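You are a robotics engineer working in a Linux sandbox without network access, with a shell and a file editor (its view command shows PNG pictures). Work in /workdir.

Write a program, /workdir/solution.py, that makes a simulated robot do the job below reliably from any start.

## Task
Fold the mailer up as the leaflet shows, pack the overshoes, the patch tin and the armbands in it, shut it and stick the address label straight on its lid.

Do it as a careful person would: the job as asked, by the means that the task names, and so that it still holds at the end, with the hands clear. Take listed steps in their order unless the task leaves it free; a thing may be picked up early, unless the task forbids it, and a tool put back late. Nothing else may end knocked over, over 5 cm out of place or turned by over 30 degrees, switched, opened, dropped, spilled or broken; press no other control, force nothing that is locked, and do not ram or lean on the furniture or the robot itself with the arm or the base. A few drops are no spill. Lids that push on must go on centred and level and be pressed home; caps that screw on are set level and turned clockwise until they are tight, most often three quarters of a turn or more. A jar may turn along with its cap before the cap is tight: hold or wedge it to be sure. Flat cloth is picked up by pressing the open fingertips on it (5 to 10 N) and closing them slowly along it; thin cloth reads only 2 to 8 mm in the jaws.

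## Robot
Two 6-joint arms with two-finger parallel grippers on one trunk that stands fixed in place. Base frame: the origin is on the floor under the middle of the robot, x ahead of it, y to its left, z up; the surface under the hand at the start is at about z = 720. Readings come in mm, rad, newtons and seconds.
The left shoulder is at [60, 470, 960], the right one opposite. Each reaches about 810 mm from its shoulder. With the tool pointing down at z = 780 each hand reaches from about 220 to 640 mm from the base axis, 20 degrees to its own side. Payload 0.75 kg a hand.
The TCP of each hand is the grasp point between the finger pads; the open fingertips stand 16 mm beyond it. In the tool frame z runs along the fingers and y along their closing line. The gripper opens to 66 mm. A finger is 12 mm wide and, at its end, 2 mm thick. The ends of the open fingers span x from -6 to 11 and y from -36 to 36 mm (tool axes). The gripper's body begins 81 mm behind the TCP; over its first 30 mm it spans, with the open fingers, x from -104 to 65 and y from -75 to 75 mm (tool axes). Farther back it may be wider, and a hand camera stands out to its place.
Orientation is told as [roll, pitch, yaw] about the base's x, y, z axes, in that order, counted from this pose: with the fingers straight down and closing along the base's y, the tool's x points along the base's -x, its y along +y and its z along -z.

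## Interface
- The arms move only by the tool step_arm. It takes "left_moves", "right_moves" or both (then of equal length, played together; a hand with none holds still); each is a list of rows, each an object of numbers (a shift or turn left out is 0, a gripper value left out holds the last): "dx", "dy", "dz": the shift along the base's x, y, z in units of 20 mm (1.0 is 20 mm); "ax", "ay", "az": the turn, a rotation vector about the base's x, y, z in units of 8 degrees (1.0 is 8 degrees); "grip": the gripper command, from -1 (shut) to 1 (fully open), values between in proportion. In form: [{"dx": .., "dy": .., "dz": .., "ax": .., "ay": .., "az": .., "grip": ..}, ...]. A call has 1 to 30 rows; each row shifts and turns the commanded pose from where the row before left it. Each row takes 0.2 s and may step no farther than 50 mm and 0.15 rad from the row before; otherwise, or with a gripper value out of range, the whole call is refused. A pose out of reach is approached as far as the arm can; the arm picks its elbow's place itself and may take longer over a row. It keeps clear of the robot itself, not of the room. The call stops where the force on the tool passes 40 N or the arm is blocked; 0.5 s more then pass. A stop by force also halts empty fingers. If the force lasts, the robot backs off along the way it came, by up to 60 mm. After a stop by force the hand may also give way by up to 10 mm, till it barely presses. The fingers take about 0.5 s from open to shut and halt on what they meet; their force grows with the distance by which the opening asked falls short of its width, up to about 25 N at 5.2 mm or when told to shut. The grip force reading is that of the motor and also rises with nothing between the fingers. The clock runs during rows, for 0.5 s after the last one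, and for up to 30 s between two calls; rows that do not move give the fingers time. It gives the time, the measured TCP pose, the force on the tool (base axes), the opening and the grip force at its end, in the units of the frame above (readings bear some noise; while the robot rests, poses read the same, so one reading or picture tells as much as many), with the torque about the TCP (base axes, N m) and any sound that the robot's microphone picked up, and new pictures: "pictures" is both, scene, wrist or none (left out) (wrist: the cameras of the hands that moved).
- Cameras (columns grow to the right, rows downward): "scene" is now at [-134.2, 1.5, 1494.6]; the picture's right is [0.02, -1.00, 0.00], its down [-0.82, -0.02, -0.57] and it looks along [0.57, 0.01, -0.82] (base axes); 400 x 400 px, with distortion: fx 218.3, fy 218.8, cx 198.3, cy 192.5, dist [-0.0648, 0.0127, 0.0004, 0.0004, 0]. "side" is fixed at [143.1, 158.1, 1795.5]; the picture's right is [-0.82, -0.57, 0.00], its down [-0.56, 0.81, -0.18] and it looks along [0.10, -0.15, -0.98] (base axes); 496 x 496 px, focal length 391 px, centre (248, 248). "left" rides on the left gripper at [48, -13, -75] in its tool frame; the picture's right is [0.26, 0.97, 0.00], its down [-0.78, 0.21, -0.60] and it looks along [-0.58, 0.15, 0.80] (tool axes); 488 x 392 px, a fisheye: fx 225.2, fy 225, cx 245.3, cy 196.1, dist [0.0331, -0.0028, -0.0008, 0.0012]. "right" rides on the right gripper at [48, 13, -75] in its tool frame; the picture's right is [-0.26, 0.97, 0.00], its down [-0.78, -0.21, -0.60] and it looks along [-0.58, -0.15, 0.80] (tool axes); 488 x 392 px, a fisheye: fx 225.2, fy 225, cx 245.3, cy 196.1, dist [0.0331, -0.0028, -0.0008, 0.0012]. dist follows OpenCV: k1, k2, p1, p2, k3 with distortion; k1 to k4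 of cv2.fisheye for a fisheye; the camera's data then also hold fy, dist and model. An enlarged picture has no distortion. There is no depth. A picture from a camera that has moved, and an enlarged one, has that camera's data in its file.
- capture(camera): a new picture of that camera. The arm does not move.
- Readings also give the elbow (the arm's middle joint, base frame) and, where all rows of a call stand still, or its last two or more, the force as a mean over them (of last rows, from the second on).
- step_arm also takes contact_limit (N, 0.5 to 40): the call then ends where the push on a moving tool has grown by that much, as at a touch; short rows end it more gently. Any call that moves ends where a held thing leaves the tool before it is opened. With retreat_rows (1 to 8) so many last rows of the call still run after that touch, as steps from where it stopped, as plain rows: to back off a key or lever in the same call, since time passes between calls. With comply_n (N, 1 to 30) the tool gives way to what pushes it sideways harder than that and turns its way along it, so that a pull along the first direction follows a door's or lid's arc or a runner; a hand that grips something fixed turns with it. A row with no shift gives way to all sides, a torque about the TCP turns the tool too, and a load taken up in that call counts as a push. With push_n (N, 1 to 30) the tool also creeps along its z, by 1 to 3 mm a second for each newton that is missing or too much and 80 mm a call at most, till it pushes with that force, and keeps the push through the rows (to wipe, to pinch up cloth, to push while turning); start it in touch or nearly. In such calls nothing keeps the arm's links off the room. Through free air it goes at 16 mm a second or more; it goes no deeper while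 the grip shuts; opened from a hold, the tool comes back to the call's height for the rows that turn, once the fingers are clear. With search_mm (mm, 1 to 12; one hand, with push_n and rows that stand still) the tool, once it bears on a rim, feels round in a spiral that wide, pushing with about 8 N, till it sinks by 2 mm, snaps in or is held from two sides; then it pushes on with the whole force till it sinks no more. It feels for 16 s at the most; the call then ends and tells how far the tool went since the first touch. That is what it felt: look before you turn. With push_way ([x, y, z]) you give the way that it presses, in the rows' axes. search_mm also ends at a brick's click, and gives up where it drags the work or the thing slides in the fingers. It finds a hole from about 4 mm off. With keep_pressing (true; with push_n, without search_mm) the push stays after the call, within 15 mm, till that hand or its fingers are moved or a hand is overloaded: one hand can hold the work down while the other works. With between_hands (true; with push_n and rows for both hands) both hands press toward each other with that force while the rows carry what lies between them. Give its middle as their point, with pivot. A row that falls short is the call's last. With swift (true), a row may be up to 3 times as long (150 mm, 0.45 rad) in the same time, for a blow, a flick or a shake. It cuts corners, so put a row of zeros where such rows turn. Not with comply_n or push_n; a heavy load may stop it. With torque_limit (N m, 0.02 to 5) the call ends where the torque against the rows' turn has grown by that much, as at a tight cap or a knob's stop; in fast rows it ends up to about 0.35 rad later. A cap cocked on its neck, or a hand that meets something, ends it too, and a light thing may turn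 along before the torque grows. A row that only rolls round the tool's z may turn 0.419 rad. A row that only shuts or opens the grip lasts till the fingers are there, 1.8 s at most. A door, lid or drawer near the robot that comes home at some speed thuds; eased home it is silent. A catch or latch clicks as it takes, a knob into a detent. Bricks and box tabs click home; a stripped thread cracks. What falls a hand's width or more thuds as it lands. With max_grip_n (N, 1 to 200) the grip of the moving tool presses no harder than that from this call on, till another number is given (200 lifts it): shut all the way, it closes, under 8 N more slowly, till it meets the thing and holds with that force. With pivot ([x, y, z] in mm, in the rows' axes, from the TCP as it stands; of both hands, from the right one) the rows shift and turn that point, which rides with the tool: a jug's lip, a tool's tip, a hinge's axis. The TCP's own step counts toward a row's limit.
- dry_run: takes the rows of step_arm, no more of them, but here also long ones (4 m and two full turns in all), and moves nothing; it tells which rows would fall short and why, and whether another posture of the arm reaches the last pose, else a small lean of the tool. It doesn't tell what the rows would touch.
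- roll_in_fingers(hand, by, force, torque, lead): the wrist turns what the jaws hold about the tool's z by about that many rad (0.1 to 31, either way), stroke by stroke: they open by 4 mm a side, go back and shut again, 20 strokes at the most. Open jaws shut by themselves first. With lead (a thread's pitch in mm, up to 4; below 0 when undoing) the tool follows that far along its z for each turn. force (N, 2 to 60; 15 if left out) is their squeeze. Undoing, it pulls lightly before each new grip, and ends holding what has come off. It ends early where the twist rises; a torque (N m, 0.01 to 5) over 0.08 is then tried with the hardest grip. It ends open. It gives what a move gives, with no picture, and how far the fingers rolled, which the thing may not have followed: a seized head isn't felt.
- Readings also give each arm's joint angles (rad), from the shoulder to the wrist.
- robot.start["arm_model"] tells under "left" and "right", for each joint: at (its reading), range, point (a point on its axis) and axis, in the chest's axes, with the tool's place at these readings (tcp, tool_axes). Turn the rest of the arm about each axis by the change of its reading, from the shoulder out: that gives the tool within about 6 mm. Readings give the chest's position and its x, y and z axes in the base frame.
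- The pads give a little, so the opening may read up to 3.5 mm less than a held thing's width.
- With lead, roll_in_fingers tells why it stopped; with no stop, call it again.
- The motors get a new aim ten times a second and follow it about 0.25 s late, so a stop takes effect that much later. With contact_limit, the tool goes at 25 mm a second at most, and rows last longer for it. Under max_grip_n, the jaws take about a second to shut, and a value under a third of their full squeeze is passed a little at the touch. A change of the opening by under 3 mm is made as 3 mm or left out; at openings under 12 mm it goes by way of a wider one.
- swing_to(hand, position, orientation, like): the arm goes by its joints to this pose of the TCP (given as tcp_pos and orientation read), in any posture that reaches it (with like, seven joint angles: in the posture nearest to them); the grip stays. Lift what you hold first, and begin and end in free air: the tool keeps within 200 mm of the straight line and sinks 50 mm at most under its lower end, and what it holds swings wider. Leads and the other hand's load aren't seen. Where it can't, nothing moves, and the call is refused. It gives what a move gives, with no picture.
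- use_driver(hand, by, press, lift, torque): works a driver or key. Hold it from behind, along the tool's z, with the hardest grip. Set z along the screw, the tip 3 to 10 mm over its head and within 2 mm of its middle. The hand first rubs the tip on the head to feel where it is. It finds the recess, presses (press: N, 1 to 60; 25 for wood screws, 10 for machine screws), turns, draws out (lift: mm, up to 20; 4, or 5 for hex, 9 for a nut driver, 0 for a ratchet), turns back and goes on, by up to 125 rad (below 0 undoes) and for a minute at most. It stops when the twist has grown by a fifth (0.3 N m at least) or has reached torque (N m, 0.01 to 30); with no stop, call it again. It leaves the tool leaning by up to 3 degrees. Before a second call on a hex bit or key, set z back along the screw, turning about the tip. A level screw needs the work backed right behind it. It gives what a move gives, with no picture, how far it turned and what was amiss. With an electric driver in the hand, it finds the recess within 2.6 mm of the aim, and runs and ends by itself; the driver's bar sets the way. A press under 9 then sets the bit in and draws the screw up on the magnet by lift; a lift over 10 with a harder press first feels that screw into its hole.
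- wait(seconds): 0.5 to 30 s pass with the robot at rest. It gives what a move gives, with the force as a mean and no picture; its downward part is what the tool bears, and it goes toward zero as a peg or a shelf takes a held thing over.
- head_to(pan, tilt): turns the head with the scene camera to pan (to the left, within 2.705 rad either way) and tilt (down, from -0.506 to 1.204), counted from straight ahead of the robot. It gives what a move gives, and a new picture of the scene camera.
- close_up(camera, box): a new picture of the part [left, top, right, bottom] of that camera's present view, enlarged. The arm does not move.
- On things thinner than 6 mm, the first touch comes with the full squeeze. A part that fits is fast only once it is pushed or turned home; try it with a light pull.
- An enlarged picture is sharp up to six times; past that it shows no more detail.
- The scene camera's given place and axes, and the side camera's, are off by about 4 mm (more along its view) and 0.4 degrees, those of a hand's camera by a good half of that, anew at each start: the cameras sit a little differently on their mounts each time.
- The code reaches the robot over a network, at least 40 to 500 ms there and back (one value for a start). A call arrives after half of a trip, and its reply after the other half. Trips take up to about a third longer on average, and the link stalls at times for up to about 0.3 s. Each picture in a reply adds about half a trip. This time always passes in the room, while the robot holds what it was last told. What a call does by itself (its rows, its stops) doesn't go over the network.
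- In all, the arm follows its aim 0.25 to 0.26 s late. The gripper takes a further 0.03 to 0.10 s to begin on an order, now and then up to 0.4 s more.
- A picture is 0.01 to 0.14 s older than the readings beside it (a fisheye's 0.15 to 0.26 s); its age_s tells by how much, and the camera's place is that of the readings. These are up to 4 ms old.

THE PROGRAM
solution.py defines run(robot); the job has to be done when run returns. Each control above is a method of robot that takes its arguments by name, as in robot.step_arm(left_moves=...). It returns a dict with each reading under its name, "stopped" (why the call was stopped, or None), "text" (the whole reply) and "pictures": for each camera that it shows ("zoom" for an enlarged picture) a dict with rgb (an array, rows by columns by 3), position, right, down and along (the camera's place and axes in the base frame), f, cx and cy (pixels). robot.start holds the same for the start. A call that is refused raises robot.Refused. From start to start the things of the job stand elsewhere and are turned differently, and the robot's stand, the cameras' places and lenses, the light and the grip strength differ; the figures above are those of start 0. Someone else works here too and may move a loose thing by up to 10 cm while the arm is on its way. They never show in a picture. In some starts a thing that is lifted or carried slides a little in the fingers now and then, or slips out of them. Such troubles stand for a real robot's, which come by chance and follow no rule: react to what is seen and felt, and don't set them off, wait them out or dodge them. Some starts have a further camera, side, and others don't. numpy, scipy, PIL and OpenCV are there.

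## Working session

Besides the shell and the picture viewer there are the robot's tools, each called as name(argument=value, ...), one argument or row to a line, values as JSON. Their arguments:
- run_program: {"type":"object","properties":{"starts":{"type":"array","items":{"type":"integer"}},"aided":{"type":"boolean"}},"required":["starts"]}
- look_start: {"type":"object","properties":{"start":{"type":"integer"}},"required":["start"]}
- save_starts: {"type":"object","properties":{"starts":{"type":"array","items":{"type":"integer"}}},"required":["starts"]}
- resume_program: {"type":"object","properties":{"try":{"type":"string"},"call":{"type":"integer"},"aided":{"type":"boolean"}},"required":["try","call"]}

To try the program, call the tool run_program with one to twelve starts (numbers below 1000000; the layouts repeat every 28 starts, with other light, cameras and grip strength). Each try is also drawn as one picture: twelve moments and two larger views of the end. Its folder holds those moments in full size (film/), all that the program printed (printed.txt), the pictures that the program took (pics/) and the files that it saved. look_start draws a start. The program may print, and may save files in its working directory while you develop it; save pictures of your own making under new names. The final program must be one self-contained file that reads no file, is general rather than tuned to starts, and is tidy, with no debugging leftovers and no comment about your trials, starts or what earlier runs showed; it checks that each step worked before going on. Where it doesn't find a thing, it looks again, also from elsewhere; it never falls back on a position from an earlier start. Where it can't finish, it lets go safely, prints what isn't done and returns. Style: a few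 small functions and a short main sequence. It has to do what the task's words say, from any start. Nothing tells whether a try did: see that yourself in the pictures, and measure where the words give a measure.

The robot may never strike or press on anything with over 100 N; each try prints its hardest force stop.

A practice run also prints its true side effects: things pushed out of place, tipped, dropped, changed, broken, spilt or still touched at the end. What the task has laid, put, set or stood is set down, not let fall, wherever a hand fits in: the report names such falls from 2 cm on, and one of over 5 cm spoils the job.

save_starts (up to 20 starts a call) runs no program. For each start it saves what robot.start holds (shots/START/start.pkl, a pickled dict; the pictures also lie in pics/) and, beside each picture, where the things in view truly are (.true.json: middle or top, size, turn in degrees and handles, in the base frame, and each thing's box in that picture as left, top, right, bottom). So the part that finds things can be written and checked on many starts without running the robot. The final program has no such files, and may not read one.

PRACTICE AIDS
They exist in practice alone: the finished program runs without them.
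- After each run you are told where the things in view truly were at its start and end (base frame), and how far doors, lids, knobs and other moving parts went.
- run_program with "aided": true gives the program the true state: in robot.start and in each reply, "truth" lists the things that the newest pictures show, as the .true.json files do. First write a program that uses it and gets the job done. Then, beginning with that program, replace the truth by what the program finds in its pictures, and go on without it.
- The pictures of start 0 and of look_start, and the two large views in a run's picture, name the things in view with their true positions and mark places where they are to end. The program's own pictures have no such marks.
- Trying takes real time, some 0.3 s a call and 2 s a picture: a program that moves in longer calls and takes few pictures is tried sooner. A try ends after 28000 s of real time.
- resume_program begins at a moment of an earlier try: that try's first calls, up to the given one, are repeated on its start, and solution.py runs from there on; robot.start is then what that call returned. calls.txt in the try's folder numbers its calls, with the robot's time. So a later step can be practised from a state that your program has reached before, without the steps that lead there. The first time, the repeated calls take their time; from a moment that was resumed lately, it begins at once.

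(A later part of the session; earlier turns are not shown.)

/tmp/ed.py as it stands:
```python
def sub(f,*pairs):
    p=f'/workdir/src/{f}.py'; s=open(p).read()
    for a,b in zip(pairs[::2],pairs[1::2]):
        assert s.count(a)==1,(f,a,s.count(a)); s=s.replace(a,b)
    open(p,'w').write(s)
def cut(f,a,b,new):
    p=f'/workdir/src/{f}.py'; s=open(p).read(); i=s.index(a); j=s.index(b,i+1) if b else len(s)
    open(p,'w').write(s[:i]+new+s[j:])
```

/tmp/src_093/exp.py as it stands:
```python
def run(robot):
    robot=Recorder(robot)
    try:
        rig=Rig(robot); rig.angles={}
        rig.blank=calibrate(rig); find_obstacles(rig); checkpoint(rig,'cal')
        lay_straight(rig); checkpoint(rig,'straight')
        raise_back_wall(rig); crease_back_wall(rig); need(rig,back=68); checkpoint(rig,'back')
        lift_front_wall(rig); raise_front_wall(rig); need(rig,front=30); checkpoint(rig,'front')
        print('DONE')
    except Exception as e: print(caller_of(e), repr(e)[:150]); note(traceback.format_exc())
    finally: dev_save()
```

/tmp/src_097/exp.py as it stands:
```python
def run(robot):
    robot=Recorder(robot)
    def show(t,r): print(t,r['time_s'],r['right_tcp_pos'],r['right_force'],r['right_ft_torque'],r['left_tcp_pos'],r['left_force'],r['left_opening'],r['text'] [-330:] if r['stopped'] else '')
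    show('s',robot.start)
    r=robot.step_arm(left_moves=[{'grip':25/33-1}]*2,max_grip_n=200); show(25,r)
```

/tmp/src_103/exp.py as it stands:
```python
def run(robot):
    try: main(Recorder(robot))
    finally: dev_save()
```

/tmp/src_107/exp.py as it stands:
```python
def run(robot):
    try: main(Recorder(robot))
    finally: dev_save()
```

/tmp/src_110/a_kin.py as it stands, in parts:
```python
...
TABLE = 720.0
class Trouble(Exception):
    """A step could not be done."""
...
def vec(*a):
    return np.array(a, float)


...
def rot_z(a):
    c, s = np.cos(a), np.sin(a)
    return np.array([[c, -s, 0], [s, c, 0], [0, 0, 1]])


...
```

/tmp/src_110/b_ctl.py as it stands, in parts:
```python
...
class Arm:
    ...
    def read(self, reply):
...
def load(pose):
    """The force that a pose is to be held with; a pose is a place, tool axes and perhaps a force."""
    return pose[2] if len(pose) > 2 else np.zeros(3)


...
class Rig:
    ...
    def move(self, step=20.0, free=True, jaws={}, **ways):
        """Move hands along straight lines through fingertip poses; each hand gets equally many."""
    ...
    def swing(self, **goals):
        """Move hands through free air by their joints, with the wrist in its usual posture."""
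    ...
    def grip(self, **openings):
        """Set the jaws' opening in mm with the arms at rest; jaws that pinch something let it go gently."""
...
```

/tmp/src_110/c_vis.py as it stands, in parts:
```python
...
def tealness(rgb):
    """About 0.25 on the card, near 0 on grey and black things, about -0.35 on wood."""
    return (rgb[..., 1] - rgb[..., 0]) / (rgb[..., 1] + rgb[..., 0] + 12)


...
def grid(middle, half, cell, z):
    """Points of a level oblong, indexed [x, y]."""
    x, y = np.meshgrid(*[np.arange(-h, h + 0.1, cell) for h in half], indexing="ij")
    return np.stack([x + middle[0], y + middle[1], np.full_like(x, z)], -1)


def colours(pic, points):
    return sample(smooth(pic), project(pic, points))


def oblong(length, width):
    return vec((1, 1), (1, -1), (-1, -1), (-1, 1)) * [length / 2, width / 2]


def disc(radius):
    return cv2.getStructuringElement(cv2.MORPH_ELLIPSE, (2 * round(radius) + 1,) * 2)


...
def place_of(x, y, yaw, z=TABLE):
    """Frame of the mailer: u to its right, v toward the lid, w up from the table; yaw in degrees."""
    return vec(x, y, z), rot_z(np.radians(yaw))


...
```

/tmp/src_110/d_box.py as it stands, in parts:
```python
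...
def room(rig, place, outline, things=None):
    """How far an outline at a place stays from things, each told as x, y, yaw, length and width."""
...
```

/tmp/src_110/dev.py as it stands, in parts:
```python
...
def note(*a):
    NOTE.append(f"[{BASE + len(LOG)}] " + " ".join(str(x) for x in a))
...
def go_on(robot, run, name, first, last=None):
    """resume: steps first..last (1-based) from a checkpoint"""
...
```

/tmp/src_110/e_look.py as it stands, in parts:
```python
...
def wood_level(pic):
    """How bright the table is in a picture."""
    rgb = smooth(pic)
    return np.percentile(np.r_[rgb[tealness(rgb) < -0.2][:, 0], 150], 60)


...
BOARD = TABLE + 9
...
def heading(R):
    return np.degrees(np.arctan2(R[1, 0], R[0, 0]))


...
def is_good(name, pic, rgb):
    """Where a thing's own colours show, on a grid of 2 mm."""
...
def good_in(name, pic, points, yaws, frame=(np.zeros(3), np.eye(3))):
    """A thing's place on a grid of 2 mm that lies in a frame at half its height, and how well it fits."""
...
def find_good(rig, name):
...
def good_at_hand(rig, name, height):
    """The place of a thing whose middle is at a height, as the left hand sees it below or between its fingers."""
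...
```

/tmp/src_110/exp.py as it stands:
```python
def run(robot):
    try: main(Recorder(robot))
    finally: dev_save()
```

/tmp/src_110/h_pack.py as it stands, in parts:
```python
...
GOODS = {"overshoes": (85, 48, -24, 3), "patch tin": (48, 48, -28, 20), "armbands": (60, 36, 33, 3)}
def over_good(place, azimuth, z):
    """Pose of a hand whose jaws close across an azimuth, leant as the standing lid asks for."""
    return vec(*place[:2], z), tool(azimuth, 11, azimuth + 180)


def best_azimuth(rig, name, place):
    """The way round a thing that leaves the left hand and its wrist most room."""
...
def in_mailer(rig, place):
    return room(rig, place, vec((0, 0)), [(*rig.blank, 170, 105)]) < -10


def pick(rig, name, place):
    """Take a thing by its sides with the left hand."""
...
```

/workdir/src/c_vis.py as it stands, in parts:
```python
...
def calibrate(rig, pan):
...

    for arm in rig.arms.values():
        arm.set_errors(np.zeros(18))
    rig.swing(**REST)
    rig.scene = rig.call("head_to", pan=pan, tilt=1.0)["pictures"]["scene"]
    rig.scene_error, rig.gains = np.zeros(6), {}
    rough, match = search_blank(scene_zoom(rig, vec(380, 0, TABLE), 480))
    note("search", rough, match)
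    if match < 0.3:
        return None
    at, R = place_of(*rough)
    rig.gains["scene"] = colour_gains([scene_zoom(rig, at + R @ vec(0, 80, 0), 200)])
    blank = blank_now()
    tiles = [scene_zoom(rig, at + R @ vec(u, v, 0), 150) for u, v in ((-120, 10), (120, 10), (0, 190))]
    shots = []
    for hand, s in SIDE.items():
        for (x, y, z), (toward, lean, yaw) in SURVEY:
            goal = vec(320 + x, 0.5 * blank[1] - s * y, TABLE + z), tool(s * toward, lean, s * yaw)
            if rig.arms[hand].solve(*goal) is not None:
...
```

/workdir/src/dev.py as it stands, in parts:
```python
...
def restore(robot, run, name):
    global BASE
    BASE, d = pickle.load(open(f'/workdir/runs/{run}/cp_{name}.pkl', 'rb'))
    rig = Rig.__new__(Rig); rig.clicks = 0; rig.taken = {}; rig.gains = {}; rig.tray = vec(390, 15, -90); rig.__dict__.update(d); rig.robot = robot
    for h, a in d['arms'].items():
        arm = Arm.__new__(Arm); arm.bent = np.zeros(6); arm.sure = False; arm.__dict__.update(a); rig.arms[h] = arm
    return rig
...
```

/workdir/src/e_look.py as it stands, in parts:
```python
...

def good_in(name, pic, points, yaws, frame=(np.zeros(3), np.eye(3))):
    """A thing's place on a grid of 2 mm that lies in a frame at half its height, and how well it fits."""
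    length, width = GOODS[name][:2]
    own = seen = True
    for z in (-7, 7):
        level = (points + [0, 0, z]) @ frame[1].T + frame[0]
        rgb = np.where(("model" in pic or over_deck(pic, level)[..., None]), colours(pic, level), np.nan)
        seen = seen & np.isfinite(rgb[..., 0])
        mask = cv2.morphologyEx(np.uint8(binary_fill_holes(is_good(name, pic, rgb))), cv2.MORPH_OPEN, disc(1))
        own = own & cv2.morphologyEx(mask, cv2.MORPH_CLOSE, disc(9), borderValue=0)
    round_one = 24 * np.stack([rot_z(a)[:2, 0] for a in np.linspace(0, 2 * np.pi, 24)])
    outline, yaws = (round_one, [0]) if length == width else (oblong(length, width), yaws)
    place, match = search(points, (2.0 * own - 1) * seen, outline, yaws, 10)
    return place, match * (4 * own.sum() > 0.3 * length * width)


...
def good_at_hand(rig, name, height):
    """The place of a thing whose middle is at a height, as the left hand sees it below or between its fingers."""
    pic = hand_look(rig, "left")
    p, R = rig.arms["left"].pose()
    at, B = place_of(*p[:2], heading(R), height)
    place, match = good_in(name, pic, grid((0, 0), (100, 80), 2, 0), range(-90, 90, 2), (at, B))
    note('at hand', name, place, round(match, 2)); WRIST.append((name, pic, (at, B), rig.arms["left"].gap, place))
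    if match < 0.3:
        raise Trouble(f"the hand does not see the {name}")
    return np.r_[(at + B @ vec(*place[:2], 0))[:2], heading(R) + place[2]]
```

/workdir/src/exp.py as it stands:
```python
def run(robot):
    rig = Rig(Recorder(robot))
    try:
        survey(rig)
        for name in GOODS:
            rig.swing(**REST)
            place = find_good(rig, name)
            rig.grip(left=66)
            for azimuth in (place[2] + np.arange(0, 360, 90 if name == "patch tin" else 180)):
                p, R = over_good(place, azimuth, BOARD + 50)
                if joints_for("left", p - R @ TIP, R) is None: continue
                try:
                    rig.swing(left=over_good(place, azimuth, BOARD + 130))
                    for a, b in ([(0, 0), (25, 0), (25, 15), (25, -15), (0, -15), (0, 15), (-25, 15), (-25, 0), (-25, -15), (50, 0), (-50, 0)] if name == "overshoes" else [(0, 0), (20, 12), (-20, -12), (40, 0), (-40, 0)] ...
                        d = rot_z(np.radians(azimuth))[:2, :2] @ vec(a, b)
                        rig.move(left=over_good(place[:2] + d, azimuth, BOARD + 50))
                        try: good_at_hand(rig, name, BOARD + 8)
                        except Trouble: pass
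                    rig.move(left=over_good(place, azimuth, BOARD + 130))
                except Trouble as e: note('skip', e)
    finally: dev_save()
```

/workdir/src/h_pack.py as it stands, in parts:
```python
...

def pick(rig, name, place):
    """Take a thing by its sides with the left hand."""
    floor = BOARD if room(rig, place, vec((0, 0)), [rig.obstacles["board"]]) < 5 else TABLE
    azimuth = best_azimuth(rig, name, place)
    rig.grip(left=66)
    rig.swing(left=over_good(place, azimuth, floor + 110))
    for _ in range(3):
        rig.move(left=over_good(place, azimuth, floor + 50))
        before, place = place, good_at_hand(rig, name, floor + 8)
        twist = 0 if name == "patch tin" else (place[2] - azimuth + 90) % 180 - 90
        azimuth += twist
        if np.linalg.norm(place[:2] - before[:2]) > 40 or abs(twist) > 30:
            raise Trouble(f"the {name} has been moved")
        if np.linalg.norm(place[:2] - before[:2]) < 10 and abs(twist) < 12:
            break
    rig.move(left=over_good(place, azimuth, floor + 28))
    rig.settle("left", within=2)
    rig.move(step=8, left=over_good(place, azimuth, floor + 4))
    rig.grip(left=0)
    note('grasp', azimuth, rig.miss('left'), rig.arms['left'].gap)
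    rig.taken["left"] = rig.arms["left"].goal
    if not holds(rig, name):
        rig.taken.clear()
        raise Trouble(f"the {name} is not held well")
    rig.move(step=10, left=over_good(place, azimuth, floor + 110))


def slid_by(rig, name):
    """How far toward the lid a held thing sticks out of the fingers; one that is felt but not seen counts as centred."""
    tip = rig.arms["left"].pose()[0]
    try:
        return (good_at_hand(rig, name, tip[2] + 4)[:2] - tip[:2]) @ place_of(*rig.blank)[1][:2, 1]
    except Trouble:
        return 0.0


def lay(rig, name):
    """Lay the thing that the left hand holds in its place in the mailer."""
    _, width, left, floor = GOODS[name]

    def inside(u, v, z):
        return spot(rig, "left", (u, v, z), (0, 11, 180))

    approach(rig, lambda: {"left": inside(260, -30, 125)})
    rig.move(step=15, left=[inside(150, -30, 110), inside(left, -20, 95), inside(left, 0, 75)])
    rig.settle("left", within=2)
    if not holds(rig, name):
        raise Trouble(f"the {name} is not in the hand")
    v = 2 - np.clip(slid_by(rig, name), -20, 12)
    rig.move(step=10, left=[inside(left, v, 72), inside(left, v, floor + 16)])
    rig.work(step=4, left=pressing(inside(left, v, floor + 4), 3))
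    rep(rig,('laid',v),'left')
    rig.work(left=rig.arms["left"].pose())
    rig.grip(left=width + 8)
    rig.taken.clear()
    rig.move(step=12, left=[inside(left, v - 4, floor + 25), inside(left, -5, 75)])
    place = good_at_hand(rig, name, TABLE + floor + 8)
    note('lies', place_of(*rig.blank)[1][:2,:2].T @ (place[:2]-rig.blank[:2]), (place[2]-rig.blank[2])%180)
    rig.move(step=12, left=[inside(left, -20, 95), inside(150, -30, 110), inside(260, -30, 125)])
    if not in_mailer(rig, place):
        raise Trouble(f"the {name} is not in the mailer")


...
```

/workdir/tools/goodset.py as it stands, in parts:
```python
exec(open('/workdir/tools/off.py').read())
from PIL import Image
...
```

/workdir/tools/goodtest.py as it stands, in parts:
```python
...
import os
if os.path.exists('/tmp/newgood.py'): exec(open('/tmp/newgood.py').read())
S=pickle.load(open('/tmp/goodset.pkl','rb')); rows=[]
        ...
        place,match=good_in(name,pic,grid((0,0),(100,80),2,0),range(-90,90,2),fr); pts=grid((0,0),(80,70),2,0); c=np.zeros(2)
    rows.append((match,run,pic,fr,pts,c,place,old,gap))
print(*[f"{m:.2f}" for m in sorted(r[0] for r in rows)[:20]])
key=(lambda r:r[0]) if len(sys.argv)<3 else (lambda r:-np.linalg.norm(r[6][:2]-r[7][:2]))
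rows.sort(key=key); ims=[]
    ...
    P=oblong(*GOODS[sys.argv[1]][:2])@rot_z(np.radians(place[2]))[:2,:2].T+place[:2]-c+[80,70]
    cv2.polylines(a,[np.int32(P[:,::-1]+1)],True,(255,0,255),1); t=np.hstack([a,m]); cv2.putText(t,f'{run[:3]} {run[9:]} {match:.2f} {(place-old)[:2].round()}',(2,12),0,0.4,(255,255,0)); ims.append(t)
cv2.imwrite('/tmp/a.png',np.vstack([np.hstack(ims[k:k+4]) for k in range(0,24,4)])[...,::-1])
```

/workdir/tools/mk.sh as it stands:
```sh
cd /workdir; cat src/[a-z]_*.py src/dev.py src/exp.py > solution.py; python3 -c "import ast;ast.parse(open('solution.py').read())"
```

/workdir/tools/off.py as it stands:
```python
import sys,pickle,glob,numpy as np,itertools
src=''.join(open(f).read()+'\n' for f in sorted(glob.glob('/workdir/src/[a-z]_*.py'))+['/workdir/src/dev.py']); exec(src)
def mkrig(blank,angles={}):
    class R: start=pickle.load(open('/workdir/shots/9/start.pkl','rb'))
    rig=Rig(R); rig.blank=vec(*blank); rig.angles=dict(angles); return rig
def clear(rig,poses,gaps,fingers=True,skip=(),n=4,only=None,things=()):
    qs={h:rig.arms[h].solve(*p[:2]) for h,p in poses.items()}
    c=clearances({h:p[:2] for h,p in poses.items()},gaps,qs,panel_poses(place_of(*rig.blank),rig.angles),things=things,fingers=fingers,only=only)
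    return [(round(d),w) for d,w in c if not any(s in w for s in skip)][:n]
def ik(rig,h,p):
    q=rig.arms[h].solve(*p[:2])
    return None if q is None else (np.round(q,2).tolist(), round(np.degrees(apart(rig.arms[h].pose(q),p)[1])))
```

```bash
cd /workdir && cat > tools/glare.py <<'E'
"""glare.py name runs... : errors of good_in over many views of a still thing"""
exec(open('/workdir/tools/off.py').read())
import os
if os.path.exists('/tmp/newgood.py'): exec(open('/tmp/newgood.py').read())
name=sys.argv[1]; rows=[]
for f in [f for a in sys.argv[2:] for f in sorted(glob.glob(f'/workdir/runs/{a}*/looks.pkl'))]:
    run=f.split('/')[-2]; own=[]
    for n,pic,fr,gap,old in [w for w in pickle.load(open(f,'rb'))[1] if w[0]==name and w[2] is not None]:
        place,match=good_in(name,pic,grid((0,0),(100,80),2,0),range(-90,90,2),fr)
        w=(fr[0]+fr[1]@vec(*place[:2],0))[:2]; yaw=np.degrees(np.arctan2(fr[1][1,0],fr[1][0,0]))+place[2]
        own.append([match,run,pic,fr,place,w,yaw])
    good=[o for o in own if o[0]>=np.median([o[0] for o in own])]
    m=np.median([o[5] for o in good],0); y0=good[0][6]; y=y0+np.median([(o[6]-y0+90)%180-90 for o in good])
    for o in own:
        e=o[3][1][:2,:2].T@(o[5]-m); ey=0 if name=='patch tin' else (o[6]-y+90)%180-90
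        rows.append((np.hypot(*e)+abs(ey)/2,e,ey,*o))
rows.sort(key=lambda r:-r[0]); ims=[]
print(len(rows),'errors',[round(r[0],1) for r in rows[:24]],'matches',[round(m,2) for m in sorted(r[3] for r in rows)[:12]])
for _,e,ey,match,run,pic,fr,place,w,yaw in rows[:12]:
    pts=grid((0,0),(100,60),2,0)
    rgb=colours(pic,(pts+[0,0,7])@fr[1].T+fr[0]); a=np.nan_to_num(colours(pic,grid((0,0),(100.5,60.5),1,7)@fr[1].T+fr[0])).clip(0,255).astype(np.uint8)
    m=cv2.resize(np.dstack([np.uint8(DEBUG(name,pic,pts,fr,rgb) if 'DEBUG' in globals() else is_good(name,pic,rgb))*255]*3),None,fx=2,fy=2,interpolation=0)
    a=np.ascontiguousarray(cv2.resize(a,m.shape[1::-1])); P=oblong(*GOODS[name][:2])@rot_z(np.radians(place[2]))[:2,:2].T+place[:2]+[100,60]
    cv2.polylines(m,[np.int32(P[:,::-1]+1)],True,(255,0,255),1); t=np.hstack([a,m]); cv2.putText(t,f'{run[9:]} {match:.2f} {e.round()} {ey:.0f}',(2,12),0,0.4,(255,255,0)); ims.append(t)
cv2.imwrite('/tmp/a.png',np.vstack([np.hstack(ims[k:k+6]) for k in range(0,12,6)])[...,::-1])
E
rm -f /tmp/newgood.py; python3 tools/glare.py "patch tin" 111; python3 tools/glare.py armbands 111_start2016; python3 tools/glare.py overshoes 111
```

```text
40 errors [np.float64(85.3), np.float64(6.1), np.float64(4.7), np.float64(3.6), np.float64(2.5), np.float64(2.2), np.float64(2.0), np.float64(1.7), np.float64(1.5), np.float64(1.4), np.float64(1.4), np.float64(1.3), np.float64(1.3), np.float64(1.3), np.float64(1.2), np.float64(1.2), np.float64(1.2), np.float64(1.2), np.float64(1.2), np.float64(1.1), np.float64(1.1), np.float64(1.1), np.float64(1.1), np.float64(1.0)] matches [np.float32(0.0), np.float32(0.56), np.float32(0.58), np.float32(0.59), np.float32(0.59), np.float32(0.62), np.float32(0.65), np.float32(0.65), np.float32(0.71), np.float32(0.74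), np.float32(0.75), np.float32(0.76)]
10 errors [np.float64(2.6), np.float64(2.1), np.float64(2.0), np.float64(1.7), np.float64(1.7), np.float64(1.7), np.float64(1.6), np.float64(1.4), np.float64(1.2), np.float64(0.8)] matches [np.float32(0.63), np.float32(0.77), np.float32(0.77), np.float32(0.78), np.float32(0.79), np.float32(0.79), np.float32(0.8), np.float32(0.8), np.float32(0.8), np.float32(0.8)]
44 errors [np.float64(129.4), np.float64(120.4), np.float64(112.1), np.float64(104.8), np.float64(100.5), np.float64(68.9), np.float64(27.9), np.float64(10.1), np.float64(9.9), np.float64(9.6), np.float64(9.6), np.float64(9.2), np.float64(9.0), np.float64(8.9), np.float64(8.7), np.float64(8.6), np.float64(8.4), np.float64(8.0), np.float64(8.0), np.float64(6.7), np.float64(6.0), np.float64(4.6), np.float64(4.0), np.float64(3.7)] matches [np.float32(0.0), np.float32(0.0), np.float32(0.0), np.float32(0.0), np.float32(0.0), np.float32(0.22), np.float32(0.35), np.float32(0.42), np.float32(0.43), np.float32(0.46), np.float32(0.49), np.float32(0.52)]Traceback (most recent call last):
  File "/workdir/tools/glare.py", line 25, in <module>
    cv2.imwrite('/tmp/a.png',np.vstack([np.hstack(ims[k:k+6]) for k in range(0,12,6)])[...,::-1])
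                             ~~~~~~~~~^^^^^^^^^^^^^^^^^^^^^^^^^^^^^^^^^^^^^^^^^^^^^^^^
    return _nx.concatenate(arrs, 0, dtype=dtype, casting=casting)
           ~~~~~~~~~~~~~~~^^^^^^^^^^^^^^^^^^^^^^^^^^^^^^^^^^^^^^^
ValueError: all the input array dimensions except for the concatenation axis must match exactly, but along dimension 1, the array at index 0 has size 1464 and the array at index 1 has size 976
```

View /tmp/a.png

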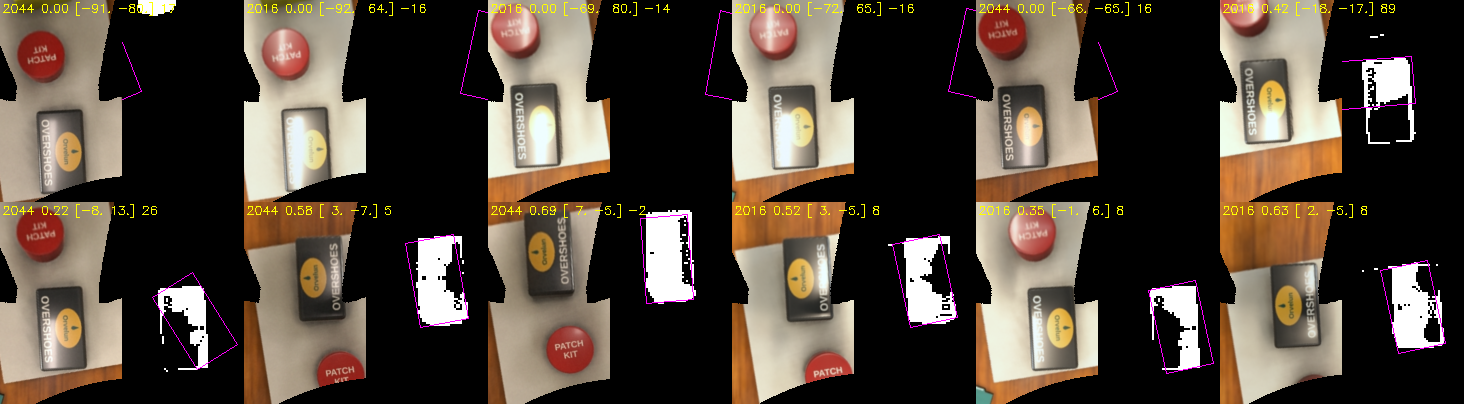

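```bash
cd /workdir && sed -i 's/\[round(r\[0\],1) for r in rows\[:24\]\]/*[f"{r[0]:.1f}" for r in rows[:20]]/; s/\[round(m,2) for m in sorted(r\[3\] for r in rows)\[:12\]\]/*[f"{m:.2f}" for m in sorted(r[3] for r in rows)[:10]]/; s/^cv2.imwrite/ims+=[0*ims[0]]*12; cv2.imwrite/' tools/glare.py && cat > /tmp/newgood.py <<'E'
def is_good(name, pic, rgb):
    """Where a thing's own colours show, on a grid of 2 mm."""
    r, g, b = np.moveaxis(rgb, -1, 0)
    if name == "patch tin":
        return (g < 0.68 * r) & (b > 0.72 * g) & (r > 0.4 * wood_level(pic))
    if name == "armbands":
        return (g - b > 2.5 * np.abs(r - g)) & (b < 0.72 * g)
    around = cv2.morphologyEx(np.float32(np.nan_to_num(g)), cv2.MORPH_CLOSE, disc(2))
    dark = (np.abs(tealness(rgb) + 0.03) < 0.11) & (g < np.maximum(0.58 * wood_level(pic), 0.85 * around))
    body = binary_fill_holes(cv2.morphologyEx(np.uint8(dark), cv2.MORPH_CLOSE, disc(2)))
    logo = cv2.morphologyEx(np.uint8((g > 0.62 * r) & (g < 0.95 * r) & (b < 0.7 * g)), cv2.MORPH_OPEN, disc(1))
    logo &= body | cv2.morphologyEx(np.uint8(dark), cv2.MORPH_CLOSE, disc(10))
    return (body | (logo > 0)) & (cv2.dilate(logo, disc(26)) > 0)
E
python3 tools/glare.py overshoes 111
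```

```text
44 errors 120.7 112.3 10.0 9.8 9.6 8.5 7.6 4.7 4.5 4.1 4.0 3.7 3.6 3.0 2.8 2.7 2.7 2.3 2.2 2.1 matches 0.00 0.00 0.63 0.66 0.68 0.70 0.72 0.72 0.73 0.74
```

View /tmp/a.png

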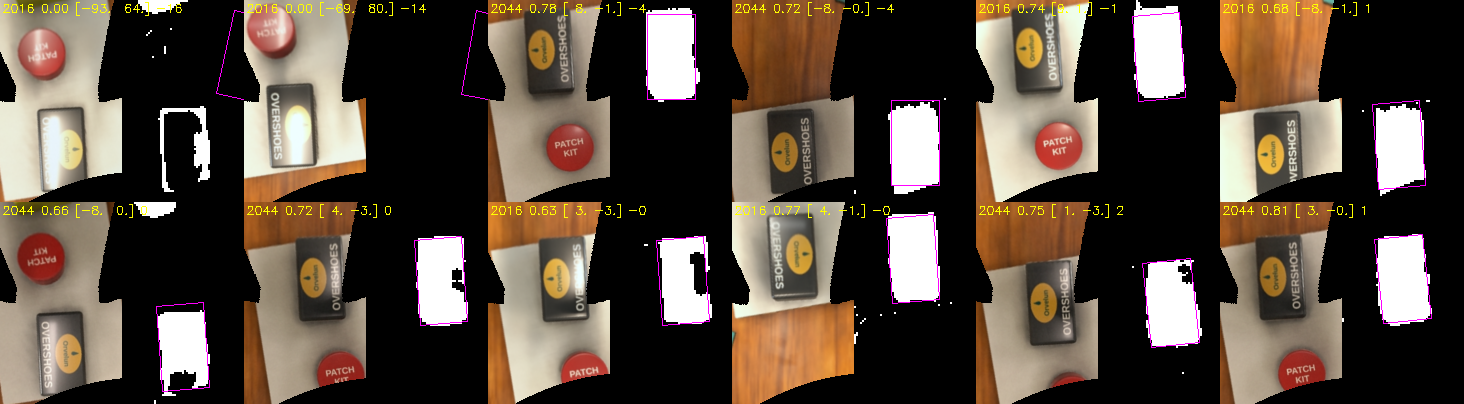

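```bash
cd /workdir && cat > /tmp/headacc.py <<'E'
exec(open('/workdir/tools/off.py').read())
out={n:[] for n in GOODS}; S=[]
for f in sorted(glob.glob('/workdir/runs/10[0378]*/looks.pkl')):
    W=[w for w in pickle.load(open(f,'rb'))[1] if w[0] in GOODS]; run=f.split('/')[-2]
    for w in W:
        if int(run[:3])>=107 and w[0]=='overshoes':
            p=dict(w[1]); p['smooth']=p['smooth'].astype(np.float16); p['rgb']=None; S.append((run,w[0],p)+tuple(w[2:]))
    for a,b in zip(W,W[1:]):
        if a[2] is None and b[2] is not None and a[0]==b[0]:
            fr=b[2]; e=b[4][:2]-(fr[1].T@(vec(*a[4][:2],0)-fr[0]))[:2]; yaw=np.degrees(np.arctan2(fr[1][1,0],fr[1][0,0]))+b[4][2]
            out[a[0]].append((*e,0 if a[0]=='patch tin' else (yaw-a[4][2]+90)%180-90))
for n,v in out.items():
    v=np.abs(np.array(v)); print(n,len(v),np.percentile(v,[50,80,90,95],axis=0).T.round(1).tolist())
S+=[s for s in pickle.load(open('/tmp/goodset.pkl','rb')) if s[1]=='overshoes']
print(len(S)); pickle.dump(S,open('/tmp/shoes.pkl','wb'))
E
python3 /tmp/headacc.py
```

```text
overshoes 46 [[1.5, 3.0, 4.1, 17.8], [2.2, 3.4, 6.3, 10.5], [4.0, 4.3, 4.5, 4.7]]
patch tin 47 [[0.9, 1.5, 2.1, 2.5], [1.7, 2.4, 2.7, 3.3], [0.0, 0.0, 0.0, 0.0]]
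armbands 46 [[1.7, 2.5, 3.4, 5.0], [1.4, 2.4, 3.1, 5.0], [1.8, 3.7, 5.0, 9.4]]
175
```

```bash
cd /workdir && sed -e 's#/tmp/goodset.pkl#/tmp/shoes.pkl#' -e 's/    rows.append((match,run,pic,fr,pts,c,place,old,gap))/    rows.append((match,run,pic,fr,pts,c,place,old,gap))/' -e 's/-np.linalg.norm(r\[6\]\[:2\]-r\[7\]\[:2\])/-np.linalg.norm(r[6][:2]-r[7][:2])-abs((r[6][2]-r[7][2]+90)%180-90)\/2/' -e 's/{(place-old)\[:2\].round()}/{(place-old).round()}/' -e 's/rows\[:24\]/rows[:16]/; s/range(0,24,4)/range(0,16,4)/' tools/goodtest.py > tools/shoetest.py && time python3 tools/shoetest.py overshoes d
```

```text
0.37 0.56 0.58 0.62 0.63 0.64 0.64 0.64 0.64 0.64 0.64 0.65 0.65 0.65 0.65 0.65 0.65 0.65 0.66 0.66
real	0m11.204s
user	0m10.818s
sys	0m0.470s
```

View /tmp/a.png

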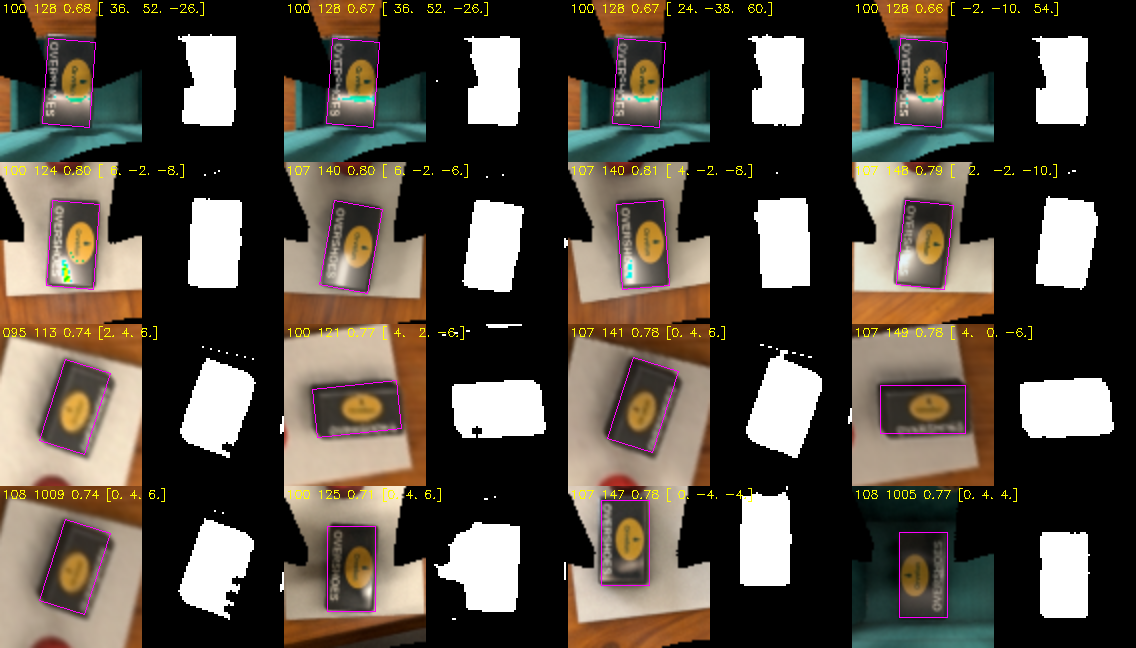

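```bash
cd /workdir && cat > /tmp/fp.py <<'E'
exec(open('/workdir/tools/off.py').read())
old_good=is_good
exec(open('/tmp/newgood.py').read()); new_good=is_good
res={'hand':[], 'head':[]}
for f in sorted(glob.glob('/workdir/runs/10[78]*/looks.pkl')):
    W=[w for w in pickle.load(open(f,'rb'))[1] if w[0] in ('armbands','patch tin')]; run=f.split('/')[-2]
    for n,pic,fr,gap,old in W:
        r=[]
        if fr is not None and fr[0][1]<150: continue
        for is_good in (old_good,new_good):
            if fr is None:
                middle=vec(420,300,BOARD+8); place,match=good_in('overshoes',pic,grid(middle,(270,390),2,middle[2]),range(0,180,6))
            else: place,match=good_in('overshoes',pic,grid((0,0),(100,80),2,0),range(-90,90,2),fr)
            r+=[round(float(match),2),place.round().tolist()]
        res['head' if fr is None else 'hand'].append((run[4:],n[:3],*r))
print('hand, absent: worst',sorted(res['hand'],key=lambda r:-r[4])[:5],len(res['hand']))
H=res['head']; print('head, in box:',len(H),'old found',sum(r[2]>.25 for r in H),'new found',sum(r[4]>.25 for r in H))
print('new found outside the box',[r for r in H if r[4]>.25 and not (abs(r[5][0]-390)<45 and abs(r[5][1])<70)])
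E
python3 /tmp/fp.py
```

```text
hand, absent: worst [('start144', 'arm', 0.0, [-40.0, -80.0, 24.0], 0.53, [0.0, -2.0, 4.0]), ('start1003', 'arm', 0.0, [-38.0, -80.0, 22.0], 0.52, [0.0, 2.0, 4.0]), ('start140', 'arm', 0.0, [-40.0, -80.0, 22.0], 0.51, [-2.0, -2.0, 4.0]), ('start1004', 'arm', 0.0, [-40.0, -80.0, 24.0], 0.51, [0.0, -2.0, -4.0]), ('start147', 'arm', 0.0, [-40.0, -80.0, 22.0], 0.48, [10.0, -2.0, -4.0])] 50
head, in box: 50 old found 14 new found 30
new found outside the box [('start143', 'pat', 0.4, [396.0, -8.0, 12.0], 0.66, [342.0, 614.0, 0.0]), ('start143', 'arm', 0.0, [278.0, 690.0, 24.0], 0.64, [344.0, 614.0, 0.0]), ('start150', 'arm', 0.0, [276.0, 690.0, 24.0], 0.26, [408.0, 264.0, 144.0]), ('start1000', 'arm', 0.0, [218.0, 352.0, 90.0], 0.65, [336.0, 620.0, 6.0]), ('start1001', 'arm', 0.0, [218.0, 36.0, 90.0], 0.55, [290.0, 626.0, 102.0]), ('start1011', 'pat', 0.0, [394.0, -14.0, 36.0], 0.67, [360.0, 632.0, 90.0]), ('start1011', 'arm', 0.0, [300.0, 688.0, 24.0], 0.66, [360.0, 632.0, 90.0])]
```

```bash
cd /workdir && cat > /tmp/newgood.py <<'E'
def is_good(name, pic, rgb):
    """Where a thing's own colours show, on a grid of 2 mm; what the dark pack's rim encloses is print or glare."""
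    r, g, b = np.moveaxis(rgb, -1, 0)
    if name == "patch tin":
        return (g < 0.68 * r) & (b > 0.72 * g) & (r > 0.4 * wood_level(pic))
    if name == "armbands":
        return (g - b > 2.5 * np.abs(r - g)) & (b < 0.72 * g)
    around = cv2.morphologyEx(np.float32(np.nan_to_num(g)), cv2.MORPH_CLOSE, disc(2))
    dark = np.uint8((np.abs(tealness(rgb) + 0.03) < 0.11) & (g < np.maximum(0.58 * wood_level(pic), 0.85 * around)))
    body = binary_fill_holes(cv2.morphologyEx(dark, cv2.MORPH_CLOSE, disc(2)))
    logo = cv2.morphologyEx(np.uint8((g > 0.62 * r) & (g < 0.92 * r) & (b < 0.62 * g)), cv2.MORPH_OPEN, disc(2))
    logo &= body | cv2.morphologyEx(dark, cv2.MORPH_CLOSE, disc(10))
    return (body | (logo > 0)) & (cv2.dilate(logo, disc(26)) > 0)
E
python3 /tmp/fp.py; python3 tools/shoetest.py overshoes d; python3 tools/glare.py overshoes 111
```

```text
hand, absent: worst [('start140', 'pat', 0.0, [-42.0, -80.0, 22.0], 0.0, [-42.0, -80.0, 22.0]), ('start140', 'arm', 0.0, [-40.0, -80.0, 22.0], 0.0, [-40.0, -80.0, 22.0]), ('start141', 'pat', 0.0, [-38.0, -80.0, 22.0], 0.0, [-38.0, -80.0, 22.0]), ('start141', 'arm', 0.0, [-38.0, -80.0, 22.0], 0.0, [-38.0, -80.0, 22.0]), ('start142', 'pat', 0.0, [-46.0, 68.0, -12.0], 0.0, [-46.0, 68.0, -12.0])] 50
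head, in box: 50 old found 14 new found 25
new found outside the box []
0.37 0.56 0.58 0.62 0.63 0.63 0.64 0.64 0.64 0.64 0.64 0.65 0.65 0.65 0.65 0.65 0.65 0.65 0.65 0.65
44 errors 120.7 112.3 105.1 101.6 10.0 9.8 9.7 8.4 7.6 4.7 4.5 4.1 4.0 3.7 3.6 3.0 2.8 2.7 2.7 2.4 matches 0.00 0.00 0.00 0.00 0.63 0.66 0.68 0.70 0.72 0.72
```

```bash
cd /workdir && cat > /tmp/fp2.py <<'E'
exec(open('/workdir/tools/off.py').read())
old_good=is_good
exec(open('/tmp/newgood.py').read()); new_good=is_good
S=[s for s in pickle.load(open('/tmp/goodset.pkl','rb')) if s[3] is None and s[1]!='overshoes']
for f in sorted(glob.glob('/workdir/runs/10[3]*/looks.pkl')):
    S+=[(f.split('/')[-2],)+tuple(w) for w in pickle.load(open(f,'rb'))[1] if w[0] in ('armbands','patch tin') and w[2] is None]
H=[]
for run,n,pic,fr,gap,old in S:
    pic['smooth']=pic['smooth'].astype(np.float32); r=[]
    for is_good in (old_good,new_good):
        middle=vec(420,300,BOARD+8); place,match=good_in('overshoes',pic,grid(middle,(270,390),2,middle[2]),range(0,180,6))
        r+=[round(float(match),2),place.round().tolist()]
    H.append((run,n[:3],*r))
print(len(H),'tin pics',sum(r[1]=='pat' for r in H),'old found',sum(r[2]>.25 for r in H if r[1]=='pat'),'new found',sum(r[4]>.25 for r in H if r[1]=='pat'))
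print('new found outside the box',[r for r in H if r[4]>.25 and not (abs(r[5][0]-390)<45 and abs(r[5][1])<70)])
E
python3 /tmp/fp2.py
python3 - <<'E'
exec(open('/workdir/tools/ed.py').read())
new=open('/tmp/newgood.py').read()
cut('e_look','def is_good(','def good_in(',new+'\n\n')
sub('e_look','''    """The place of a thing whose middle is at a height, as the left hand sees it below or between its fingers."""''','''    """The place of a thing whose middle is at a height, as the left hand sees it below or between its fingers, or None."""''',
'''    if match < 0.3:
        raise Trouble(f"the hand does not see the {name}")
    return np.r_[(at + B @ vec(*place[:2], 0))[:2], heading(R) + place[2]]''','''    return np.r_[(at + B @ vec(*place[:2], 0))[:2], heading(R) + place[2]] if match >= 0.3 else None''')
cut('h_pack','def pick(','    rig.move(left=over_good(place, azimuth, floor + 28))','''def pick(rig, name, place, still):
    """Take a thing by its sides with the left hand; one that has been seen to lie still is taken even against glare."""
    floor = BOARD if room(rig, place, vec((0, 0)), [rig.obstacles["board"]]) < 5 else TABLE
    azimuth = best_azimuth(rig, name, place)
    rig.grip(left=66)
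    rig.swing(left=over_good(place, azimuth, floor + 110))
    for _ in range(3):
        rig.move(left=over_good(place, azimuth, floor + 50))
        found = good_at_hand(rig, name, floor + 8)
        shift = np.inf if found is None else np.linalg.norm(found[:2] - place[:2])
        twist = 0 if found is None or name == "patch tin" else (found[2] - azimuth + 90) % 180 - 90
        if shift > 40 or abs(twist) > 30:
            if still:
                break
            raise Trouble(f"the hand does not see the {name} where the head did")
        place, azimuth = found, azimuth + twist
        if shift < 10 and abs(twist) < 12:
            break
''')
sub('h_pack','''    try:
        return (good_at_hand(rig, name, tip[2] + 4)[:2] - tip[:2]) @ place_of(*rig.blank)[1][:2, 1]
    except Trouble:
        return 0.0
''','''    place = good_at_hand(rig, name, tip[2] + 4)
    return 0.0 if place is None else (place[:2] - tip[:2]) @ place_of(*rig.blank)[1][:2, 1]
''',
'''    note('lies', place_of(*rig.blank)[1][:2,:2].T @ (place[:2]-rig.blank[:2]), (place[2]-rig.blank[2])%180)
''','',
'''    if not in_mailer(rig, place):
        raise Trouble(f"the {name} is not in the mailer")''','''    if place is None or not in_mailer(rig, place):
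        raise Trouble(f"the hand does not see the {name} in the mailer")''',
'''        place = find_good(rig, name)
        if in_mailer(rig, place):
            return
        pick(rig, name, place)''','''        before, place = rig.found.get(name), find_good(rig, name)
        rig.found[name] = place
        if in_mailer(rig, place):
            return
        pick(rig, name, place, still=before is not None and np.linalg.norm(place[:2] - before[:2]) < 5)''')
E
grep -n "self.taken" -B8 -A6 src/b_ctl.py | head -50; grep -n "good_at_hand" src/*.py
```

```text
62 tin pics 32 old found 28 new found 31
new found outside the box []
114-
115-    def __init__(self, robot):
116-        self.robot = robot
117-        self.arms = {hand: Arm(hand, robot.start) for hand in SIDE}
118-        self.clicks = 0
119-        self.blank = None       # the mailer's place: x, y and yaw
120-        self.tray = None        # the place where it is to be packed and shut
121-        self.angles = {}        # how far its creases are folded
122:        self.taken = {}         # for a hand that carries something, the pose in which it took it
123-
124-    def angle(self, crease):
125-        return self.angles.get(crease, 0.0)
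126-
127-    def call(self, name, **args):
128-        """Use a control of the robot and take in its readings."""
src/e_look.py:299:def good_at_hand(rig, name, height):
src/exp.py:17:                        try: good_at_hand(rig, name, BOARD + 8)
src/h_pack.py:43:        found = good_at_hand(rig, name, floor + 8)
src/h_pack.py:68:    place = good_at_hand(rig, name, tip[2] + 4)
src/h_pack.py:92:    place = good_at_hand(rig, name, TABLE + floor + 8)
```

```bash
cd /workdir && python3 - <<'E'
exec(open('/workdir/tools/ed.py').read())
sub('b_ctl','''        self.taken = {}         # for a hand that carries something, the pose in which it took it
''','''        self.taken = {}         # for a hand that carries something, the pose in which it took it
        self.found = {}         # where each of the goods was last found
''')
sub('dev','rig.taken = {}; rig.gains','rig.taken = {}; rig.found = {}; rig.gains')
E
rm /tmp/newgood.py; cp src/full.txt src/exp.py; sh tools/mk.sh
```

```text
(no output)
```

run_program(
  starts=[2016],
)

```text
start 2016: the program ran to its end; ended at 1232 s after 619 calls; force stops 0; side effects: none; picture: runs/112_start2016/film.png
truly, at the start (base frame, mm): mailer middle [258.0, 1.0, 721.0], turned -108.0 degrees; overshoes middle [443.0, 278.0, 737.0], turned -86.0 degrees; mailer inside top [262.0, 0.0, 723.0], turned -108.0 degrees; patch tin middle [421.0, 375.0, 737.0], turned -170.0 degrees; armbands middle [418.0, 454.0, 737.0], turned -165.0 degrees; address label middle [341.0, -360.0, 795.0], turned -108.0 degrees; small order board middle [428.0, 361.0, 724.0], turned -170.0 degrees; mailer back wall middle [339.0, -25.0, 721.0], turned to -0.0 degrees (shut 90.0, open 0.0); mailer left inner wall middle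 [318.0, 186.0, 721.0], turned to 0.0 degrees (shut 90.0, open 0.0); mailer lid middle [419.0, -51.0, 721.0], turned to -0.0 degrees (shut 90.0, open 0.0); mailer right back ear middle [303.0, -133.0, 721.0], turned to 0.0 degrees (shut 90.0, open 0.0); mailer right lid wing middle [387.0, -151.0, 721.0], turned to 0.0 degrees (shut 90.0, open 0.0); mailer left wall top middle [308.0, 153.0, 721.0], turned to 0.0 degrees (shut 90.0, open 0.0); mailer right outer wall middle [219.0, -117.0, 721.0], turned to -0.0 degrees (shut 90.0, open 0.0); mailer tuck flap middle [495.0, -76.0, 721.0], turned to -0.0 degrees (shut 90.0, open 0.0); mailer left back ear middle [373.0, 83.0, 721.0], turned to 0.0 degrees (shut 90.0, open 0.0)
truly, at the end (base frame, mm): mailer middle [392.0, 12.0, 721.0], turned -94.0 degrees; overshoes middle [392.0, -15.0, 731.0], turned -4.0 degrees; mailer inside top [396.0, 12.0, 723.0], turned -94.0 degrees; patch tin middle [393.0, -18.0, 748.0], turned -175.0 degrees; armbands middle [394.0, 45.0, 731.0], turned -3.0 degrees; address label middle [394.0, -10.0, 784.0], turned -94.0 degrees; label feeder middle [382.0, -373.0, 757.0], turned -108.0 degrees; small order board middle [428.0, 361.0, 724.0], turned -170.0 degrees
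truly, parts that move: mailer back wall turns from 90 (shut) to 0 (open) degrees: -0 at the start, -0 to 144.4 on the way, 91 at the end; mailer left inner wall turns from 90 (shut) to 0 (open) degrees: 0 at the start, -1.5 to 108.9 on the way, 98.5 at the end; mailer lid turns from 90 (shut) to 0 (open) degrees: -0 at the start, -3.2 to 91.5 on the way, 91.5 at the end; mailer right back ear turns from 90 (shut) to 0 (open) degrees: 0 at the start, -5.6 to 151.8 on the way, 89.5 at the end; mailer right lid wing turns from 90 (shut) to 0 (open) degrees: 0 at the start, 0 to 158.3 on the way, 92.4 at the end; mailer left wall top turns from 90 (shut) to 0 (open) degrees: 0 at the start, -1.5 to 92.7 on the way, 80.8 at the end; mailer right outer wall turns from 90 (shut) to 0 (open) degrees: -0 at the start, -0 to 90.5 on the way, 89.6 at the end; mailer tuck flap turns from 90 (shut) to 0 (open) degrees: -0 at the start, -0 to 123.6 on the way, 88.1 at the end
Trying to pack the patch tin: the hand does not see the patch tin where the head did.
The mailer is folded, packed, shut and labelled.
```

```bash
cd /workdir && grep -E "found|at hand|grasp|CHECKPOINT s[6-9]\b|AGAIN" runs/112_start2016/notes.txt | cut -c1-150; cat > src/exp.py <<'E'
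_gah = good_at_hand
def good_at_hand(rig, name, height):
    r = _gah(rig, name, height); note('   forced blind', r)
    return None
def run(robot): go_on(robot, '112_start2016', 's6', 7, 9)
E
sh tools/mk.sh
```

```text
[337] CHECKPOINT s6
[340] found overshoes [446. 274.  90.] 0.74
[345] at hand overshoes [2. 0. 4.] 0.81
[349] grasp 274.32836327784975 [ 2.4 -0.2 -1.2] 47.0
[359] at hand overshoes [0. 0. 0.] 0.68
[366] at hand overshoes [10.  0.  0.] 0.76
[367] CHECKPOINT s7
[371] found patch tin [426. 372.   0.] 0.78
[376] at hand patch tin [-24.  56.   0.] 0.0
[376] AGAIN attempt:2068>pack:1734>pick:1675 the hand does not see the patch tin where the head did
[384] found patch tin [468. 292.   0.] 0.79
[390] at hand patch tin [2. 0. 0.] 0.79
[393] grasp 0.0 [ 1.4 -2.4  0. ] 46.2
[401] at hand patch tin [0. 0. 0.] 0.64
[408] at hand patch tin [10.  0.  0.] 0.78
[409] CHECKPOINT s8
[413] found armbands [422. 450.  12.] 0.79
[418] at hand armbands [0. 0. 0.] 0.79
[421] grasp 191.45126011121164 [ 4.2 -0.2 -0. ] 35.0
[430] at hand armbands [  6.   6. -18.] 0.56
[437] at hand armbands [ 8. -4.  0.] 0.78
[438] CHECKPOINT s9
```

resume_program(
  try="112_start2016",
  call=337,
)

```text
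start 2016: the program ran to its end; ended at 1003 s after 173 calls; force stops 0; side effects: none; picture: runs/113_start2016/film.png
truly, at the start (base frame, mm): mailer middle [258.0, 1.0, 721.0], turned -108.0 degrees; overshoes middle [443.0, 278.0, 737.0], turned -86.0 degrees; mailer inside top [262.0, 0.0, 723.0], turned -108.0 degrees; patch tin middle [421.0, 375.0, 737.0], turned -170.0 degrees; armbands middle [418.0, 454.0, 737.0], turned -165.0 degrees; address label middle [341.0, -360.0, 795.0], turned -108.0 degrees; small order board middle [428.0, 361.0, 724.0], turned -170.0 degrees; mailer back wall middle [339.0, -25.0, 721.0], turned to -0.0 degrees (shut 90.0, open 0.0); mailer left inner wall middle [318.0, 186.0, 721.0], turned to 0.0 degrees (shut 90.0, open 0.0); mailer lid middle [419.0, -51.0, 721.0], turned to -0.0 degrees (shut 90.0, open 0.0); mailer right back ear middle [303.0, -133.0, 721.0], turned to 0.0 degrees (shut 90.0, open 0.0); mailer right lid wing middle [387.0, -151.0, 721.0], turned to 0.0 degrees (shut 90.0, open 0.0); mailer left wall top middle [308.0, 153.0, 721.0], turned to 0.0 degrees (shut 90.0, open 0.0); mailer right outer wall middle [219.0, -117.0, 721.0], turned to -0.0 degrees (shut 90.0, open 0.0); mailer tuck flap middle [495.0, -76.0, 721.0], turned to -0.0 degrees (shut 90.0, open 0.0); mailer left back ear middle [373.0, 83.0, 721.0], turned to 0.0 degrees (shut 90.0, open 0.0)
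truly, at the end (base frame, mm): mailer middle [389.0, 10.0, 721.0], turned -91.0 degrees; overshoes middle [390.0, -17.0, 731.0], turned -1.0 degrees; mailer inside top [393.0, 10.0, 723.0], turned -91.0 degrees; patch tin middle [391.0, -19.0, 748.0], turned -178.0 degrees; armbands middle [396.0, 41.0, 731.0], turned -1.0 degrees; address label middle [341.0, -360.0, 795.0], turned -108.0 degrees; label feeder middle [381.0, -373.0, 757.0], turned -108.0 degrees; small order board middle [428.0, 361.0, 724.0], turned -170.0 degrees
truly, parts that move: mailer back wall turns from 90 (shut) to 0 (open) degrees: -0 at the start, -0 to 144.4 on the way, 89.4 at the end; mailer left inner wall turns from 90 (shut) to 0 (open) degrees: 0 at the start, -1.5 to 108.9 on the way, 98.9 at the end; mailer lid turns from 90 (shut) to 0 (open) degrees: -0 at the start, -0.5 to 13.5 on the way, 0.3 at the end; mailer right back ear turns from 90 (shut) to 0 (open) degrees: 0 at the start, -5.6 to 151.8 on the way, 89.5 at the end; mailer right lid wing turns from 90 (shut) to 0 (open) degrees: 0 at the start, 0 to 0.2 on the way, 0.1 at the end; mailer left wall top turns from 90 (shut) to 0 (open) degrees: 0 at the start, -1.5 to 92.7 on the way, 80.3 at the end; mailer right outer wall turns from 90 (shut) to 0 (open) degrees: -0 at the start, -0 to 90.5 on the way, 89.6 at the end; mailer tuck flap turns from 90 (shut) to 0 (open) degrees: -0 at the start, -0 to 0.1 on the way, 0.1 at the end
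Trying to pack the overshoes: the hand does not see the overshoes where the head did.
Trying to pack the overshoes: the hand does not see the overshoes in the mailer.
Trying to pack the patch tin: the hand does not see the patch tin where the head did.
Trying to pack the patch tin: the hand does not see the patch tin where the head did.
Trying to pack the patch tin: the hand does not see the patch tin in the mailer.
Trying to pack the armbands: the hand does not see the armbands where the head did.
Trying to pack the armbands: the hand does not see the armbands in the mailer.
DONE
```

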